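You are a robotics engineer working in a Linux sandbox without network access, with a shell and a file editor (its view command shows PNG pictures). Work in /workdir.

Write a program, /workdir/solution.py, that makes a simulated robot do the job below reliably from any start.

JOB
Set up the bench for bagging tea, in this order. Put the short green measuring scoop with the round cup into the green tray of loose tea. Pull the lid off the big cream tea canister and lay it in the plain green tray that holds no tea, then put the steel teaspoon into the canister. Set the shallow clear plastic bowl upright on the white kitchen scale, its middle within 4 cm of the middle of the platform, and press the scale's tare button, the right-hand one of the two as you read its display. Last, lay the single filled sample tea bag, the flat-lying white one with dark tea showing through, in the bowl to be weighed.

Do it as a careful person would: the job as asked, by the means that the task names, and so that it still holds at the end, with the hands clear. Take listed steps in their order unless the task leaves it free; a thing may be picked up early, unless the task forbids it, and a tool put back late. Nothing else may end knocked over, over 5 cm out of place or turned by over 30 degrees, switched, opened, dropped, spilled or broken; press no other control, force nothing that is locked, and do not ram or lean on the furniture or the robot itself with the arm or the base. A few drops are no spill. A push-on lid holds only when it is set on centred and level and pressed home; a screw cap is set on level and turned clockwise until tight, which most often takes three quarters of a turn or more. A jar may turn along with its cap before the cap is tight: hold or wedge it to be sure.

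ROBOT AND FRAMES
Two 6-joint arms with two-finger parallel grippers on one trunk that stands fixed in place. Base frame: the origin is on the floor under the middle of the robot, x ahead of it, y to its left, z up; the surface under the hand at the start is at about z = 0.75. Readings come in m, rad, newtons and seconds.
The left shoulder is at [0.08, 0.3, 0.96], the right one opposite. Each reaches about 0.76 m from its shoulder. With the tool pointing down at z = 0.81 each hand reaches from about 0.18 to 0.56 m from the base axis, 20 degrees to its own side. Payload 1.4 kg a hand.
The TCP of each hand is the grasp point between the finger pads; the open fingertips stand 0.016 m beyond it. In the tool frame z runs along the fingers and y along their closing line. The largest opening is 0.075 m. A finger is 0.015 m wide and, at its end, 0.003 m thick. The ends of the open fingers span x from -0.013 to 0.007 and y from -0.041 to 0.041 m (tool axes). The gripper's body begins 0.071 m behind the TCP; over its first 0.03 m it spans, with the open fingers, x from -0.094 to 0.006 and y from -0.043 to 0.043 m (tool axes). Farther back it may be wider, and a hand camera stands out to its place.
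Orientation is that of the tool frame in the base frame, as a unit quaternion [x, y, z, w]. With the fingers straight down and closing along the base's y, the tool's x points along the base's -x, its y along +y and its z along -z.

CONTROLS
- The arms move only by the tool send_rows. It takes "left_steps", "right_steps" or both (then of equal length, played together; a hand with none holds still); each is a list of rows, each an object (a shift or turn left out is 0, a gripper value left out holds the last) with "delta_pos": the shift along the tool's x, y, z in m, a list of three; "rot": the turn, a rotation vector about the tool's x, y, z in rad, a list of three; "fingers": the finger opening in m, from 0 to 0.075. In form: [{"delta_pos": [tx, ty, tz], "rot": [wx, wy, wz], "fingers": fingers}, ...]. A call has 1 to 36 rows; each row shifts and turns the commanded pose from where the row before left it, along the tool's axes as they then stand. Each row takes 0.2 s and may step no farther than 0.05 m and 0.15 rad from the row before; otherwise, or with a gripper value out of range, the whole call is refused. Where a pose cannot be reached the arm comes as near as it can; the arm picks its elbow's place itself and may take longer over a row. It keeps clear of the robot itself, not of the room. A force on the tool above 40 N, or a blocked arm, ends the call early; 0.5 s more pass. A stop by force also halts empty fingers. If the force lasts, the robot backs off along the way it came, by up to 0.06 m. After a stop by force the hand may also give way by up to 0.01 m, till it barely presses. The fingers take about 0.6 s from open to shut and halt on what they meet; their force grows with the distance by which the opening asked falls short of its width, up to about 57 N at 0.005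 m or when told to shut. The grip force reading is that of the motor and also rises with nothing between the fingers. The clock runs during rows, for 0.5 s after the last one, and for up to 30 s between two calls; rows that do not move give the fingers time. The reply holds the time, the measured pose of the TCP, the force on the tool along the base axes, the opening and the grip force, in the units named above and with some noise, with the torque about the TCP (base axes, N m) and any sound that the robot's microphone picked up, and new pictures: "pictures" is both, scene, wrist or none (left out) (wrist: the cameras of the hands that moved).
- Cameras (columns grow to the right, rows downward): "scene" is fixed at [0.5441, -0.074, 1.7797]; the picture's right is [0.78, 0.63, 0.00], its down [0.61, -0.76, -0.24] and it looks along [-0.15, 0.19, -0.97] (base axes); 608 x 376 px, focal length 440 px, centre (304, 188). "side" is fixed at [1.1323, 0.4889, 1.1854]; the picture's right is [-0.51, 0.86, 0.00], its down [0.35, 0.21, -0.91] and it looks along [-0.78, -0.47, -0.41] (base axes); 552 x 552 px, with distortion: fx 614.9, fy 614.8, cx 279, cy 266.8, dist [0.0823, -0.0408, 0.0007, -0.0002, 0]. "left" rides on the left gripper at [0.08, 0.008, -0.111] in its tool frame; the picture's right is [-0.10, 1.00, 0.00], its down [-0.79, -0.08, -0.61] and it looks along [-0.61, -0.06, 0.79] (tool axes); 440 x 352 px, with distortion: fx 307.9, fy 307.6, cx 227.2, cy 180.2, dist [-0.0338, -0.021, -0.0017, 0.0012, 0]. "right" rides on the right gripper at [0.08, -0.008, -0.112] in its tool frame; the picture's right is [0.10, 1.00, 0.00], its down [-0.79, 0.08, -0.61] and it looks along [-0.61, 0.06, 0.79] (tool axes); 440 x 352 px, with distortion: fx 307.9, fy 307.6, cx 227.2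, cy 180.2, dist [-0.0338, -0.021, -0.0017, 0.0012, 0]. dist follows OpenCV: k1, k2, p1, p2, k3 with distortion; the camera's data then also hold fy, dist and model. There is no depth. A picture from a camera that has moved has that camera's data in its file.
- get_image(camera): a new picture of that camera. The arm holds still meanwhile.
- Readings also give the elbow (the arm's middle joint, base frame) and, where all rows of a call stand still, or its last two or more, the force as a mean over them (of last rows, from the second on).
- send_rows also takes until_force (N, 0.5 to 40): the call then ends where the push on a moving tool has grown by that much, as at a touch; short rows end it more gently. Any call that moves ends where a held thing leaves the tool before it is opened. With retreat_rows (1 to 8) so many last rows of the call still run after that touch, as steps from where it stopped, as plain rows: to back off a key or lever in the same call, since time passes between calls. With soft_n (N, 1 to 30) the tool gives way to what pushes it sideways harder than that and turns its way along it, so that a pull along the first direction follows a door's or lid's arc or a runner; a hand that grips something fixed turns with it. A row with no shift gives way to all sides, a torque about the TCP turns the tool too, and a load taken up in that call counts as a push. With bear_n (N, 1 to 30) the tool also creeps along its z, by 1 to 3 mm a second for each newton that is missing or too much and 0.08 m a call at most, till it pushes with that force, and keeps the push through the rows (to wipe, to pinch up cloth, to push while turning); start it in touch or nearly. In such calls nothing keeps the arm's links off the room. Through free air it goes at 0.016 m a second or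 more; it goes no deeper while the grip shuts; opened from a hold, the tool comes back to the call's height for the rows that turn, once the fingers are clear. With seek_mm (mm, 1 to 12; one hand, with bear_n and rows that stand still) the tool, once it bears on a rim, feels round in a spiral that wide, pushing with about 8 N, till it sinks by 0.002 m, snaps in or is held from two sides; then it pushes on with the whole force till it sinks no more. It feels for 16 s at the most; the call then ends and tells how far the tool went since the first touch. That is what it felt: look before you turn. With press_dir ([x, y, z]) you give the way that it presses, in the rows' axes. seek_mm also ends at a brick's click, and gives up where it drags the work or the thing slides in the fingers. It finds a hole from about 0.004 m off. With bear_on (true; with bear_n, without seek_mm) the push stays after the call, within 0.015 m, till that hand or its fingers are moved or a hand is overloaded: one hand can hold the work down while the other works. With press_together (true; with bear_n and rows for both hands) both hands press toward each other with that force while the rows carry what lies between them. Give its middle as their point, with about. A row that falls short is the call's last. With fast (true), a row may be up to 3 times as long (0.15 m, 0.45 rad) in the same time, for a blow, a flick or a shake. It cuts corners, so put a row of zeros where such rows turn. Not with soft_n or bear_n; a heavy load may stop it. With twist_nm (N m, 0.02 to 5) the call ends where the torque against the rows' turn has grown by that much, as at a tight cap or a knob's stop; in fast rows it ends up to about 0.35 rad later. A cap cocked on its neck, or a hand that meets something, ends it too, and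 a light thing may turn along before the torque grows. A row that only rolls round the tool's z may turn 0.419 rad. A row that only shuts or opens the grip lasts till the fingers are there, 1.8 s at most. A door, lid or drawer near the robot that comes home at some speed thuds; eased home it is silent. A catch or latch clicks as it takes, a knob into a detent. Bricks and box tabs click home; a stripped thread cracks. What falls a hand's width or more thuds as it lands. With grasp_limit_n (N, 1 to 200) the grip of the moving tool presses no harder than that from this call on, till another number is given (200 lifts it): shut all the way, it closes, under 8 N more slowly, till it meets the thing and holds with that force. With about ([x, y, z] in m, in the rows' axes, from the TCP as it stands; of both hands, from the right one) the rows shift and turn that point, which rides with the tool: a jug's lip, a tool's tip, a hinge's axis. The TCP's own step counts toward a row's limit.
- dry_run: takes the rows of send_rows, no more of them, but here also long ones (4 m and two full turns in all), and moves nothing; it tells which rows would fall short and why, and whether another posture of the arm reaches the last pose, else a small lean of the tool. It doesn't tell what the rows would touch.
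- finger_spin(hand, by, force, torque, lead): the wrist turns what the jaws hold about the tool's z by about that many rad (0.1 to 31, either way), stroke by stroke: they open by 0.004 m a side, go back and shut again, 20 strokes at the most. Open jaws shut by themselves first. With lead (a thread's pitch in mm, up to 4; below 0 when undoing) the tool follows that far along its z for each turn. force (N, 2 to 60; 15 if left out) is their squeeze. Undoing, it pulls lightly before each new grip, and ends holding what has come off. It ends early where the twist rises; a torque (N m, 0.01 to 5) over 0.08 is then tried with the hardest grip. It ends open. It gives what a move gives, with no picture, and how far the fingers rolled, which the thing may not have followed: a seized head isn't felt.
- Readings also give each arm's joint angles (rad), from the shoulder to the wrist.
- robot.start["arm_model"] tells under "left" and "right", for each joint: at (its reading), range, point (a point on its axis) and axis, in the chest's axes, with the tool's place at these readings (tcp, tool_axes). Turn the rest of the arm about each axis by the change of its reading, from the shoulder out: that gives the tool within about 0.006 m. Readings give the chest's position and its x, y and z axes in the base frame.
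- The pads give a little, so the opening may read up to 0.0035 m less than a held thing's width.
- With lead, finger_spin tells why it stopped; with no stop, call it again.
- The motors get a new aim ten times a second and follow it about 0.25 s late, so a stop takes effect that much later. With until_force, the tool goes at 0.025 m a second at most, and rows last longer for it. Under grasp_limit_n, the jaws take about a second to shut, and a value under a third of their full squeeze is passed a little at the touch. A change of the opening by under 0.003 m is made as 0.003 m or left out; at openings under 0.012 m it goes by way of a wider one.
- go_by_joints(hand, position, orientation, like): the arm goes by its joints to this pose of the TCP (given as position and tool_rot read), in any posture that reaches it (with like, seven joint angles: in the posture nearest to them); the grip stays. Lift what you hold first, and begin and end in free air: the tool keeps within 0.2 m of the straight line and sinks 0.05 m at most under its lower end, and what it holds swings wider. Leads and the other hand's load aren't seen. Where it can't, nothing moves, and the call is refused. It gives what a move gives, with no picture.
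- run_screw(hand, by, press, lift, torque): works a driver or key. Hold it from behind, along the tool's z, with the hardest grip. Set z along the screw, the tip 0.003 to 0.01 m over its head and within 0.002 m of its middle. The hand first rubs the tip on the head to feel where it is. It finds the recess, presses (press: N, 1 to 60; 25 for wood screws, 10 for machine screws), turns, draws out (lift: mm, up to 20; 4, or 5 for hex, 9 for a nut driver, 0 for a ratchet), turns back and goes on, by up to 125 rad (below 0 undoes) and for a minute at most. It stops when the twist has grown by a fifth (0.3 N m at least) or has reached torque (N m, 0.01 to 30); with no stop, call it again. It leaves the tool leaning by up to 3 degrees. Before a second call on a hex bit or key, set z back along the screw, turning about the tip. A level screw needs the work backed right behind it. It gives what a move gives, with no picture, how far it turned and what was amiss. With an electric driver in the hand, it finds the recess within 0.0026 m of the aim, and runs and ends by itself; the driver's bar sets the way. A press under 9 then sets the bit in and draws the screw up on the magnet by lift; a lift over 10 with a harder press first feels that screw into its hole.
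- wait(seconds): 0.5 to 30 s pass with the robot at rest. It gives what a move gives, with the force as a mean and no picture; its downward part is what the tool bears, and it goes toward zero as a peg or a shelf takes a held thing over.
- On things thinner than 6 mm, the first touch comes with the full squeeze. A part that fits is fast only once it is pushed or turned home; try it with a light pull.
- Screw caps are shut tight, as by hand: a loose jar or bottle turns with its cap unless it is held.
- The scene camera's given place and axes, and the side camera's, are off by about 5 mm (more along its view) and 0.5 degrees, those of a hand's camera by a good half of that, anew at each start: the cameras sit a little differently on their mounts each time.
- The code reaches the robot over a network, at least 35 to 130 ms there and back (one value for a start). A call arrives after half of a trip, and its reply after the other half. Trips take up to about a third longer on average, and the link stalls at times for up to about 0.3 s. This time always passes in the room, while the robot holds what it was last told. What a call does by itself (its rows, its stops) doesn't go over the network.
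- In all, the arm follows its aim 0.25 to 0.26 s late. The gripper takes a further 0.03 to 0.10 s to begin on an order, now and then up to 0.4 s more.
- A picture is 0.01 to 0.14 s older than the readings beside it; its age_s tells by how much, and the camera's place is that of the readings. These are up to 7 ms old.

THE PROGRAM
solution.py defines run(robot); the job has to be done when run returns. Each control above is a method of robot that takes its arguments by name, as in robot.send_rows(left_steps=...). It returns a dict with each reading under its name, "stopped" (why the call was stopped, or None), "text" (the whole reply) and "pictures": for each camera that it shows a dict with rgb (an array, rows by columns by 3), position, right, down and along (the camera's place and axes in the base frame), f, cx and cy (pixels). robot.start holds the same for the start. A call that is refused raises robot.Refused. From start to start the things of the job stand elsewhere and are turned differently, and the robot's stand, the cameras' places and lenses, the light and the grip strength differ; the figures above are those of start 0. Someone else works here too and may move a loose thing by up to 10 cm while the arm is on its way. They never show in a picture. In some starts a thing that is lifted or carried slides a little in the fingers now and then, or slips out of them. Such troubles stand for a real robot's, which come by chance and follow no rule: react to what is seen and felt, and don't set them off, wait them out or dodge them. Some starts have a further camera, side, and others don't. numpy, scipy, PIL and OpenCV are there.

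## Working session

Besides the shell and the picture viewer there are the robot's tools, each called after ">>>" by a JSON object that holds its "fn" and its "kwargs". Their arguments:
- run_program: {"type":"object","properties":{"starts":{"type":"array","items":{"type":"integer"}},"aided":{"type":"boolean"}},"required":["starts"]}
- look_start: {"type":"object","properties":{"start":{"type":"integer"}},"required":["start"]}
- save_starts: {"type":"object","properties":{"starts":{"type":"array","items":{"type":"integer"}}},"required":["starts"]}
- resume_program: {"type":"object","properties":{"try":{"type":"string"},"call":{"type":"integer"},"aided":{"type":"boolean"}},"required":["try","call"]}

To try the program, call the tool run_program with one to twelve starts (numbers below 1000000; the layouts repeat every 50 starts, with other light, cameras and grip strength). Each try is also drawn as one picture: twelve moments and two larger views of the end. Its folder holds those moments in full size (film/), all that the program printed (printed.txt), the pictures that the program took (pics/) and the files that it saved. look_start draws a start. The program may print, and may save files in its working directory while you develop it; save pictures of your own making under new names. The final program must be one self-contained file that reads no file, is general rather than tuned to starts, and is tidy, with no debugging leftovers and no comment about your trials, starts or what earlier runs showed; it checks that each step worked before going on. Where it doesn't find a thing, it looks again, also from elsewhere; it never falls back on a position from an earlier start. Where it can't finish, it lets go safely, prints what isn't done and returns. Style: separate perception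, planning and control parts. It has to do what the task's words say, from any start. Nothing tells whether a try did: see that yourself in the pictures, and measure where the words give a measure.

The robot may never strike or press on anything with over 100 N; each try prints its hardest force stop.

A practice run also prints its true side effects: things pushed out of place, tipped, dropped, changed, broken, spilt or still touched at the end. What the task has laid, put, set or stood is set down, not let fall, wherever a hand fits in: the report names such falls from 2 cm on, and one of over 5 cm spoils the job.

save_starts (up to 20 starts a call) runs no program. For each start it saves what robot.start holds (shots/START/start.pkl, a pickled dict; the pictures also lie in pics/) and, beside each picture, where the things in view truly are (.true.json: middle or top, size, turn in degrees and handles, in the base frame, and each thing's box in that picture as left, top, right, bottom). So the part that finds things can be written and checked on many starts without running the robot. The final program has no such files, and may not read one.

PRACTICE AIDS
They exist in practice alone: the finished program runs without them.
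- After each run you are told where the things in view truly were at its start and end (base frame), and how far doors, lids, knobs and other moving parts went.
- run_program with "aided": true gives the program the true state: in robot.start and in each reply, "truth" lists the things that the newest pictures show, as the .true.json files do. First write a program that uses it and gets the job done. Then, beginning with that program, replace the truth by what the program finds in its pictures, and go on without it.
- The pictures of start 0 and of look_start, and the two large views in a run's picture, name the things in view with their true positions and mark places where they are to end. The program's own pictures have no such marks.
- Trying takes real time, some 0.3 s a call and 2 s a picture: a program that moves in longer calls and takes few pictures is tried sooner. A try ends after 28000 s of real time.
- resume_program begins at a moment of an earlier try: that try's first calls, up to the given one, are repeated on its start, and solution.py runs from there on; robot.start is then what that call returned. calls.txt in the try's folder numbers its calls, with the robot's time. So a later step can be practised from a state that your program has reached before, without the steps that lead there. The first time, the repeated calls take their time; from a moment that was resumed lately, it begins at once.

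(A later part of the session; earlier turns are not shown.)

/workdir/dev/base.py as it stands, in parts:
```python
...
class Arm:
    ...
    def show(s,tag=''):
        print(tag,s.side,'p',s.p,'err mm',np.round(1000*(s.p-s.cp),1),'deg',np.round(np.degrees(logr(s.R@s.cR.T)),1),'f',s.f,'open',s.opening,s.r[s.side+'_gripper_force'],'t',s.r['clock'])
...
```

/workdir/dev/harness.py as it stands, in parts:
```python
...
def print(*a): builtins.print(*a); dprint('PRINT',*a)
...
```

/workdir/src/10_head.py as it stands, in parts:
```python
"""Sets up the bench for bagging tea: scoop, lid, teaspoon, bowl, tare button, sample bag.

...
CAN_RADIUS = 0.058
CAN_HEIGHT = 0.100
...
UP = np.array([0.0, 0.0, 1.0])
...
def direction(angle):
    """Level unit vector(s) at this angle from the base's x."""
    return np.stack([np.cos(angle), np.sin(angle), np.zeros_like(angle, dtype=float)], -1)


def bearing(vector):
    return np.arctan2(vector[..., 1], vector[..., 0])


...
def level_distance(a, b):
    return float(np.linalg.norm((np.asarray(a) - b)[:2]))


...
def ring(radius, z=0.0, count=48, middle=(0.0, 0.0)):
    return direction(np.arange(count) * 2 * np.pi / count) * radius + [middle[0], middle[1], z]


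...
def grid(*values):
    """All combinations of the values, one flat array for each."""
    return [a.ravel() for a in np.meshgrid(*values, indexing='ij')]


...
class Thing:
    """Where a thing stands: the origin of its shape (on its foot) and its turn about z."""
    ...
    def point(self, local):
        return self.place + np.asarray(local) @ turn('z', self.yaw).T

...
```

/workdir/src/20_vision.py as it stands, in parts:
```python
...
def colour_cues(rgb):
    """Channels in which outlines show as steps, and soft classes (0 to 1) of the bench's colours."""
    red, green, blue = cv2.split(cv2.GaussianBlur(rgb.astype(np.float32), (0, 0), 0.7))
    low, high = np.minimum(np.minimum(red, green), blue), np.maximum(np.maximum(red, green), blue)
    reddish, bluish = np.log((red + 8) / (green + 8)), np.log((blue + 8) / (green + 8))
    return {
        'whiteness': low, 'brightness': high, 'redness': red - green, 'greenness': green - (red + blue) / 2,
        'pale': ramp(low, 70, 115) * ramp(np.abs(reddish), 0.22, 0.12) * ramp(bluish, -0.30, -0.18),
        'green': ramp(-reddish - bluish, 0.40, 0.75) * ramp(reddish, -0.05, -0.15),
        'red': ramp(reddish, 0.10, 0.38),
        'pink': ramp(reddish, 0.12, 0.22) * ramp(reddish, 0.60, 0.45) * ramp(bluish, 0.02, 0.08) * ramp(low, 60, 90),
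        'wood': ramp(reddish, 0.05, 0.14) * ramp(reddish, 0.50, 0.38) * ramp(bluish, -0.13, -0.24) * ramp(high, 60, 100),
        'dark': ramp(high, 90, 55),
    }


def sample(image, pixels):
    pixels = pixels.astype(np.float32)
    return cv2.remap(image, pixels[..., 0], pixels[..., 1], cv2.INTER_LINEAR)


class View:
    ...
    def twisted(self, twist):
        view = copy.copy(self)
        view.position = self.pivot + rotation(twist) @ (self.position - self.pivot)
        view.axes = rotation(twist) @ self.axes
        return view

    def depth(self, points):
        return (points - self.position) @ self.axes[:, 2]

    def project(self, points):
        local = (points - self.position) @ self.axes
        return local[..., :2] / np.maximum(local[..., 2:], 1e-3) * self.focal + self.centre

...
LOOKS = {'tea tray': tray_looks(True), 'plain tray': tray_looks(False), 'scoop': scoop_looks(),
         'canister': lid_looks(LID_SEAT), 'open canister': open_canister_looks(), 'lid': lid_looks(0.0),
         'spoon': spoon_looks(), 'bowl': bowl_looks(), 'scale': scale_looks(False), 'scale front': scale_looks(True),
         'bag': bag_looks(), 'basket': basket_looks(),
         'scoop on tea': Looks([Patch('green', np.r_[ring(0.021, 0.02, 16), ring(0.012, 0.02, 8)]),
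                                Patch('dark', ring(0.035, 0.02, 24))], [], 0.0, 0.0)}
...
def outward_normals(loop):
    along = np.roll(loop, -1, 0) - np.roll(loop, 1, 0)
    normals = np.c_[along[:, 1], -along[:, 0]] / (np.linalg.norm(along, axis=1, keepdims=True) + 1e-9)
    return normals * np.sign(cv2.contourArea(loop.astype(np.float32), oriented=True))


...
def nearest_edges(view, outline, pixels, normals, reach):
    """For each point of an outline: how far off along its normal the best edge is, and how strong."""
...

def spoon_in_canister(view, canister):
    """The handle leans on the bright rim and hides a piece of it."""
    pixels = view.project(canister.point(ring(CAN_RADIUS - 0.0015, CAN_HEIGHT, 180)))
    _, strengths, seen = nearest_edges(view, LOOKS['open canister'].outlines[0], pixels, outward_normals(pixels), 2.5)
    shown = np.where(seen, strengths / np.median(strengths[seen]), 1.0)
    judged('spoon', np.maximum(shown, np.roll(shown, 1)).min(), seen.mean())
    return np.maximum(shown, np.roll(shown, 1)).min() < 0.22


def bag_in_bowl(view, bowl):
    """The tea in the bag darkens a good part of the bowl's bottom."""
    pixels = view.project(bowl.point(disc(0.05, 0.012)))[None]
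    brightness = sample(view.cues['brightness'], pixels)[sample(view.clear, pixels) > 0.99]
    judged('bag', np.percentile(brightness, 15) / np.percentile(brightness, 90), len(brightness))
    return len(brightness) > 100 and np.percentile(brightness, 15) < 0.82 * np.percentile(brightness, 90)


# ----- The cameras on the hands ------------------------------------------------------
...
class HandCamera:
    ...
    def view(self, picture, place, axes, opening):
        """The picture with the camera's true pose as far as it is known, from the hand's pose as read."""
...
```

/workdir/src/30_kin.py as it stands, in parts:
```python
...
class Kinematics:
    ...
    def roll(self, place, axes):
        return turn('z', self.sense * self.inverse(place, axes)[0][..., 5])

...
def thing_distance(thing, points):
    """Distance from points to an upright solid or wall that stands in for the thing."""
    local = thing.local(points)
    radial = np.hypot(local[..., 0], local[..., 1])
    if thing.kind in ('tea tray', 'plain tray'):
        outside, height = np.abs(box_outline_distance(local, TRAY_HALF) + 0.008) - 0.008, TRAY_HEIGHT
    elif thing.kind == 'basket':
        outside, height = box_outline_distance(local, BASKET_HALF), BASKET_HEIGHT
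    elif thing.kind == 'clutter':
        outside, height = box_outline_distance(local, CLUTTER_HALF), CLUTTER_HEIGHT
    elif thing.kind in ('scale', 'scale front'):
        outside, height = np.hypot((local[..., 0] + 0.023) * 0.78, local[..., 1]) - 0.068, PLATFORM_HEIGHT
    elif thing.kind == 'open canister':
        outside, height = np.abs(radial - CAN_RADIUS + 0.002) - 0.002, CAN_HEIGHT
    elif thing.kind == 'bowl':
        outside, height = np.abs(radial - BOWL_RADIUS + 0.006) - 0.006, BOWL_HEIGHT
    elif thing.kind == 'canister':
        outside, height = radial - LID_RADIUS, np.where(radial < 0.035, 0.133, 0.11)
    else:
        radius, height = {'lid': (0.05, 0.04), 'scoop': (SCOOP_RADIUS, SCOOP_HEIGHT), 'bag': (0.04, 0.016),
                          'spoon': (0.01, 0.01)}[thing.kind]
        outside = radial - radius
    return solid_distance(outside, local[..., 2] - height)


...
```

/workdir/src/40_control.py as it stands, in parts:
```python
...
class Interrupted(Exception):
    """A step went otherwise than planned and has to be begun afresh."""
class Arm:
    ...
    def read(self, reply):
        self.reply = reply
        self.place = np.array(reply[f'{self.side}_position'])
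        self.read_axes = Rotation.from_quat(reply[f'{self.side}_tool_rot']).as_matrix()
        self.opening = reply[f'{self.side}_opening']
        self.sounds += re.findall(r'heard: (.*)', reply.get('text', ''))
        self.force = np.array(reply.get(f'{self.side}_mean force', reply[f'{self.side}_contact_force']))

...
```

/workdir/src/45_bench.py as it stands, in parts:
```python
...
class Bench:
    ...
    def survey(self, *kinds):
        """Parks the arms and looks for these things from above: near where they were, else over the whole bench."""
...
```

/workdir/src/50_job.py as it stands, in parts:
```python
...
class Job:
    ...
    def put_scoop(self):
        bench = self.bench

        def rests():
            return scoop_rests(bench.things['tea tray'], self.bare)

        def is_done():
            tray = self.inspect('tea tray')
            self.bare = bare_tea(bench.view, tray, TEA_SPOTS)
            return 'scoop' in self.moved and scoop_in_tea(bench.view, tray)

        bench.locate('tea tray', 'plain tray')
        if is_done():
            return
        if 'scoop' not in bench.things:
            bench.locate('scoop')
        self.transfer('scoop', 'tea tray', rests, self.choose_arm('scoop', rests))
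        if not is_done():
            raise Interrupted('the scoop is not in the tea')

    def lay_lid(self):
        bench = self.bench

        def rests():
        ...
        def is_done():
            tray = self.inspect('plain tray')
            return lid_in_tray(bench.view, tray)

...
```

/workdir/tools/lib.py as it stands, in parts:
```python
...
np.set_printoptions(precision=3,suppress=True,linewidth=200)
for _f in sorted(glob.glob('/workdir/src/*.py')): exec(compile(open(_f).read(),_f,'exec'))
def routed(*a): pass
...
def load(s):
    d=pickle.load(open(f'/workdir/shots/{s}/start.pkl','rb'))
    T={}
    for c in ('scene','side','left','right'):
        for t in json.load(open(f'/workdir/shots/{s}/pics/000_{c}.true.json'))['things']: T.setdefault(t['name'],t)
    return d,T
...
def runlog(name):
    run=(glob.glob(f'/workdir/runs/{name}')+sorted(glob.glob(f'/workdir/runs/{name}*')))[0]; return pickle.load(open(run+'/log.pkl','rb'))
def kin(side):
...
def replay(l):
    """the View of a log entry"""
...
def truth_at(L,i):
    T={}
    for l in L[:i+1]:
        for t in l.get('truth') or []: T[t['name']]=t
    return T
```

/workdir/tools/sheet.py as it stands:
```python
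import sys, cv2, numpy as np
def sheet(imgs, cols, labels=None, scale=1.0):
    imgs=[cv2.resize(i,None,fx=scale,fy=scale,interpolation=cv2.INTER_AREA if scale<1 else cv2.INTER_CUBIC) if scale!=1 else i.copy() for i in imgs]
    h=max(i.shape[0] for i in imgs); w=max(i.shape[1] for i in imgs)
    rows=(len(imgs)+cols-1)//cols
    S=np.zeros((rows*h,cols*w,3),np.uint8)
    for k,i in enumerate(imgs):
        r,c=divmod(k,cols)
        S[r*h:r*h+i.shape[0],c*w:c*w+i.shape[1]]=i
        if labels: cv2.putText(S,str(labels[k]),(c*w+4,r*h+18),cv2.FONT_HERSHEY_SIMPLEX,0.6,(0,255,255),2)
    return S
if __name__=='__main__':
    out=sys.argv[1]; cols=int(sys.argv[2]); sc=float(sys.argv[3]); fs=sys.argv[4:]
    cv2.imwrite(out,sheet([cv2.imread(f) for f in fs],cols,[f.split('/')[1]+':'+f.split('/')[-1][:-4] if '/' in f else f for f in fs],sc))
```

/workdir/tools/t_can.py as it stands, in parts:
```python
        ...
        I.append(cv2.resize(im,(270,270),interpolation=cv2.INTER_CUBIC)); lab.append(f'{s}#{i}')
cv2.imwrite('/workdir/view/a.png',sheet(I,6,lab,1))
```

```bash
cd /workdir && cat > tools/t_can2.py <<'E'
from lib import *
I=[];lab=[]
for arg in sys.argv[1:]:
    run,ws=arg.split(':'); L=runlog(run)
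    for i in map(int,ws.split(',')):
        l=L[i]; x=l['sights'][-1]; v=replay(l).twisted(x[7]); c=np.clip(v.project(Thing('c',x[5]).point([0,0,0.1])).astype(int),[100,100],[340,250])
        im=v.rgb[c[1]-100:c[1]+100,c[0]-100:c[0]+100,::-1]; im=(255*(im/255.)**0.7).astype(np.uint8)
        I.append(cv2.resize(im,(360,360),interpolation=cv2.INTER_CUBIC)); lab.append(f'{run[9:]}#{i}')
cv2.imwrite('/workdir/view/a.png',sheet(I,5,lab,1))
E
python3 tools/t_can2.py 015_start1:15,20,21,23,24 015_start11:27,28 015_start13:20,21 015_start18:20,21,23,24 015_start20:20 015_start15:20
```

```text
(no output)
```

View /workdir/view/a.png

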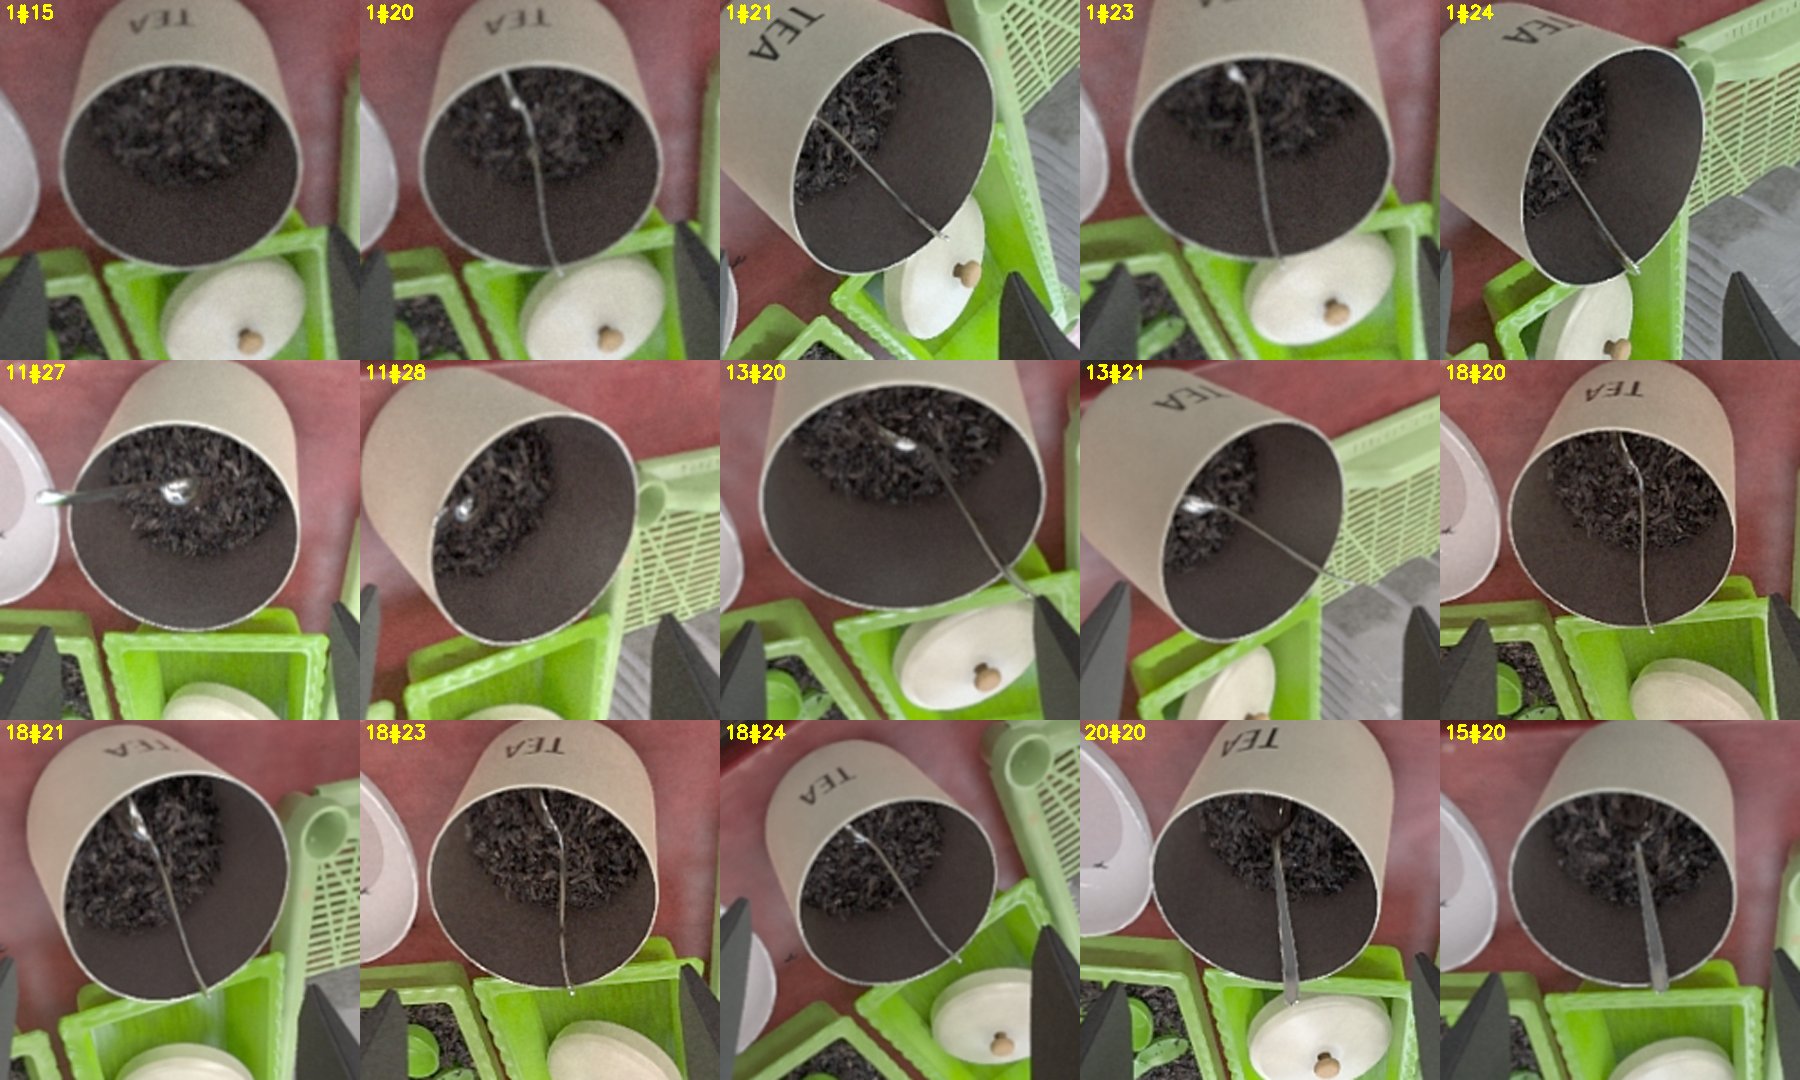

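```bash
cd /workdir && cat > tools/t_rim.py <<'E'
from lib import *
def rim_gap(view,can):
    pixels=view.project(can.point(ring(CAN_RADIUS-0.0015,CAN_HEIGHT,180)))
    _,strengths,seen=nearest_edges(view,LOOKS['open canister'].outlines[0],pixels,outward_normals(pixels),2.5)
    s=np.where(seen,strengths/np.median(strengths[seen]),1)
    return np.maximum(s,np.roll(s,1)).min()
def streak(view,can):
    mouth=view.project(can.point(ring(CAN_RADIUS-0.005,CAN_HEIGHT,240)))
    scale=view.focal[0]/view.depth(can.point([0,0,CAN_HEIGHT]))
    start,swing=grid(np.arange(len(mouth)),np.radians(np.arange(-60,61,2)))
    heading=bearing(mouth.mean(0)-mouth[start])+swing
    along,across=direction(heading)[:,None,:2],direction(heading+np.pi/2)[:,None,:2]
    line=mouth[start,None]+along*scale*np.linspace(0,0.035,15)[:,None]
    shade=np.log(view.cues['whiteness']+10)
    middle,left,right=(sample(shade,line+side*scale*across) for side in(0,0.006,-0.006))
    return np.percentile(middle-np.maximum(left,right),20,axis=1).max()
R={0:[],1:[]}
for run in sorted(glob.glob('/workdir/runs/01[045]_*')):
    L=pickle.load(open(run+'/log.pkl','rb'))
    for i,l in enumerate(L):
        for x in l.get('sights',[]):
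            if x[0]=='open canister' and l['cam']!='scene' and x[8]>0.6:
                v=replay(l).twisted(x[7]); can=Thing(x[0],x[5],x[6]); T=truth_at(L,i+1)
                inside=level_distance(T['teaspoon']['centre'],can.place)<0.05
                R[int(inside)].append((round(streak(v,can),2),round(rim_gap(v,can),2),run[15:].replace('_start','.')+f"#{i}{l['cam'][0]}"))
print('empty',len(R[0]),*['%.2f/%.2f %s;'%r for r in sorted(R[0])[-8:]]); print('in',len(R[1]),*['%.2f/%.2f %s;'%r for r in sorted(R[1])[:30]])
E
python3 tools/t_rim.py
```

```text
empty 39 0.07/0.58 14.14#17l; 0.08/0.46 15.15#15r; 0.08/0.47 10.7#19l; 0.08/0.47 15.11#15l; 0.09/0.50 15.1#15l; 0.09/0.61 15.14#15l; 0.12/0.45 10.3#19l; 0.12/0.56 14.12#15l;
in 65 -0.01/0.14 14.1#28r; -0.00/0.15 15.16#20l; -0.00/0.43 14.5#20r; 0.02/0.49 15.11#28r; 0.02/0.70 14.13#28r; 0.03/0.44 15.11#55r; 0.04/0.31 15.11#67r; 0.05/0.40 15.11#31r; 0.13/0.28 15.11#30l; 0.14/0.19 15.11#27l; 0.14/0.37 15.11#43r; 0.14/0.42 15.11#42l; 0.15/0.01 10.7#25l; 0.19/0.56 15.14#24l; 0.20/0.38 15.11#66l; 0.22/0.35 15.11#54l; 0.28/0.53 15.18#59l; 0.33/0.20 15.13#59l; 0.34/0.23 15.13#35l; 0.36/0.33 15.13#47l; 0.37/0.09 10.4#25l; 0.39/0.35 15.13#24r; 0.41/0.05 14.10#20l; 0.41/0.58 15.13#21r; 0.42/0.29 15.13#36r; 0.43/0.33 15.13#48r; 0.43/0.38 15.13#20l; 0.44/0.33 15.13#23l; 0.45/0.39 15.18#23l; 0.51/0.43 15.1#71l;
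```

```bash
cd /workdir && cat > tools/ed.py <<'E'
def sub(f,a,b,n=1):
    s=open(f).read(); assert s.count(a)>=1,(f,a); assert n==0 or s.count(a)==n,(f,a,s.count(a)); open(f,'w').write(s.replace(a,b))
def cut(f,a,b,new):
    """replace from a up to (not including) b"""
    s=open(f).read(); i=s.index(a); j=s.index(b,i); open(f,'w').write(s[:i]+new+s[j:])
H,V,K,P,C,B,J=('/workdir/src/'+n for n in('10_head.py','20_vision.py','30_kin.py','35_plan.py','40_control.py','45_bench.py','50_job.py'))
E
python3 - <<'E'
exec(open('/workdir/tools/ed.py').read())
cut(V,'def spoon_in_canister','def bag_in_bowl','''def spoon_in_canister(view, canister):
    """The handle hides a piece of the bright rim, or runs inward from the rim as a light streak."""
    rim = view.project(canister.point(ring(CAN_RADIUS - 0.0015, CAN_HEIGHT, 180)))
    _, strengths, seen = nearest_edges(view, LOOKS['open canister'].outlines[0], rim, outward_normals(rim), 2.5)
    shown = np.where(seen, strengths / np.median(strengths[seen]), 1.0)
    start, swing = grid(np.arange(len(rim)), np.radians(np.arange(-60, 61, 2)))
    heading = bearing(rim.mean(0) - rim[start]) + swing
    pixels_per_metre = view.focal[0] / view.depth(canister.place + CAN_HEIGHT * UP)
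    along, across = (pixels_per_metre * direction(angle)[:, None, :2] for angle in (heading, heading + np.pi / 2))
    lines = rim[start, None] + along * np.linspace(0.004, 0.039, 15)[:, None]
    middle, left, right = (sample(view.cues['whiteness'], lines + side * across) + 10 for side in (0, 0.006, -0.006))
    streaks = np.percentile(middle / np.maximum(left, right), 20, axis=1)
    judged('spoon', np.maximum(shown, np.roll(shown, 1)).min(), streaks.max())
    return np.maximum(shown, np.roll(shown, 1)).min() < 0.22 or streaks.max() > 1.22


''')
sub(J,'''        if not is_done():
            raise Interrupted('the spoon is not in the canister')
''','''        if not is_done():
            # It mirrors the tea and may not show. It was felt until it was let go inside, so unless it lies about, it is in.
            bench.survey('spoon')
            if 'spoon' in bench.things:
                raise Interrupted('the spoon is not in the canister')
''')
E
cat > tools/t_rim.py <<'E'
from lib import *
R={0:[],1:[]}; LAST=[]
def judged(*a): LAST[:]=a[1:]
for run in sorted(glob.glob('/workdir/runs/01[045]_*')):
    L=pickle.load(open(run+'/log.pkl','rb'))
    for i,l in enumerate(L):
        for x in l.get('sights',[]):
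            if x[0]=='open canister' and l['cam']!='scene' and x[8]>0.6:
                v=replay(l).twisted(x[7]); can=Thing(x[0],x[5],x[6]); T=truth_at(L,i+1)
                inside=level_distance(T['teaspoon']['centre'],can.place)<0.05; r=spoon_in_canister(v,can)
                R[int(inside)].append((round(LAST[1],2),round(LAST[0],2),run[15:].replace('_start','.')+f"#{i}{l['cam'][0]}",r))
print('empty',len(R[0]),*['%.2f/%.2f %s %d;'%r for r in sorted(R[0])[-5:]]); print('in',len(R[1]),*['%.2f/%.2f %s %d;'%r for r in sorted(R[1])[:18]])
E
python3 tools/t_rim.py; ./build.sh; tools/brief.sh 015 "MOVED|STOPPED|SHORT|ROUTE|VERDICT|Traceback|Error|thud" 150
```

```text
== 015_start1
[324|450s] VERDICT FAILED ['bowl', 'tare', 'bag'] bowl 228 scoop tilt 11 bag 301 shifts {}
== 015_start11
[111|133s] STOPPED stopped in row 2 (left hand): the held thing left the tool; the commanded pose is now the measured one
[211|274s] MOVED teaspoon [344 188 818] -> [345 190 812] tilt 130 hands [373 295 953] [ 259 -339  996]
[315|442s] VERDICT FAILED ['bowl', 'tare', 'bag'] bowl 228 scoop tilt 1 bag 301 shifts {}
== 015_start13
[84|93s] MOVED spare tray [691 236 754] -> [691 243 754] tilt None hands [641 260 812] [ 259 -338  997]
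[360|458s] STOPPED stopped in row 4 (right hand): the held thing left the tool; the commanded pose is now the measured one
[381|481s] VERDICT ok bowl 18 scoop tilt 14 bag 7 shifts {'spare tray': 7}
== 015_start14
[249|298s] MOVED measuring scoop [586  75 777] -> [592  78 776] tilt 13 hands [ 221  500 1000] [ 366 -249  767]
[250|300s] STOPPED stopped in row 4 (right hand): the held thing left the tool; the commanded pose is now the measured one
[275|326s] VERDICT ok bowl 14 scoop tilt 13 bag 4 shifts {}
== 015_start15
[218|255s] STOPPED stopped in row 3 (right hand): the held thing left the tool; the commanded pose is now the measured one
[240|277s] VERDICT ok bowl 20 scoop tilt 6 bag 4 shifts {}
== 015_start16
[223|261s] STOPPED stopped in row 4 (right hand): the held thing left the tool; the commanded pose is now the measured one
[246|284s] VERDICT ok bowl 16 scoop tilt 5 bag 6 shifts {}
== 015_start17
[251|271s] VERDICT ok bowl 19 scoop tilt 6 bag 7 shifts {}
== 015_start18
[296|437s] VERDICT FAILED ['bowl', 'tare', 'bag'] bowl 228 scoop tilt 4 bag 301 shifts {}
== 015_start20
[231|269s] STOPPED stopped in row 5 (right hand): the held thing left the tool; the commanded pose is now the measured one
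[246|282s] MOVED weighing bowl [ 642 -146  801] -> [ 652 -145  801] tilt 0 hands [219 498 996] [ 620 -142  807]
[256|294s] VERDICT ok bowl 27 scoop tilt 19 bag 4 shifts {}
== 015_start21
[257|299s] VERDICT ok bowl 18 scoop tilt 12 bag 5 shifts {}Traceback (most recent call last):
  File "/workdir/tools/t_rim.py", line 11, in <module>
    R[int(inside)].append((round(LAST[1],2),round(LAST[0],2),run[15:].replace('_start','.')+f"#{i}{l['cam'][0]}",r))
                                 ~~~~^^^
IndexError: list index out of range
```

```bash
cd /workdir && sed -i 's/^def judged(\*a): LAST\[:\]=a\[1:\]/import lib\nlib.judged=lambda *a: LAST.__setitem__(slice(None),a[1:])/' tools/t_rim.py && python3 tools/t_rim.py
```

```text
empty 39 1.22/0.64 14.1#23r 0; 1.28/0.67 15.13#15r 1; 1.39/0.66 14.13#19r 1; 1.43/0.59 14.13#23r 1; 1.55/0.63 10.1#27l 1;
in 65 0.99/0.15 15.16#20l 1; 1.01/0.40 15.11#31r 0; 1.09/0.37 15.11#43r 0; 1.11/0.44 15.11#55r 0; 1.13/0.01 10.7#25l 1; 1.13/0.28 15.11#30l 0; 1.13/0.49 15.11#28r 0; 1.14/0.19 15.11#27l 1; 1.16/0.42 15.11#42l 0; 1.19/0.56 15.14#24l 0; 1.23/0.38 15.11#66l 1; 1.23/0.43 14.5#20r 1; 1.25/0.35 15.11#54l 1; 1.25/0.70 14.13#28r 1; 1.28/0.14 14.1#28r 1; 1.30/0.31 15.11#67r 1; 1.32/0.53 15.18#59l 1; 1.39/0.20 15.13#59l 1;
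```

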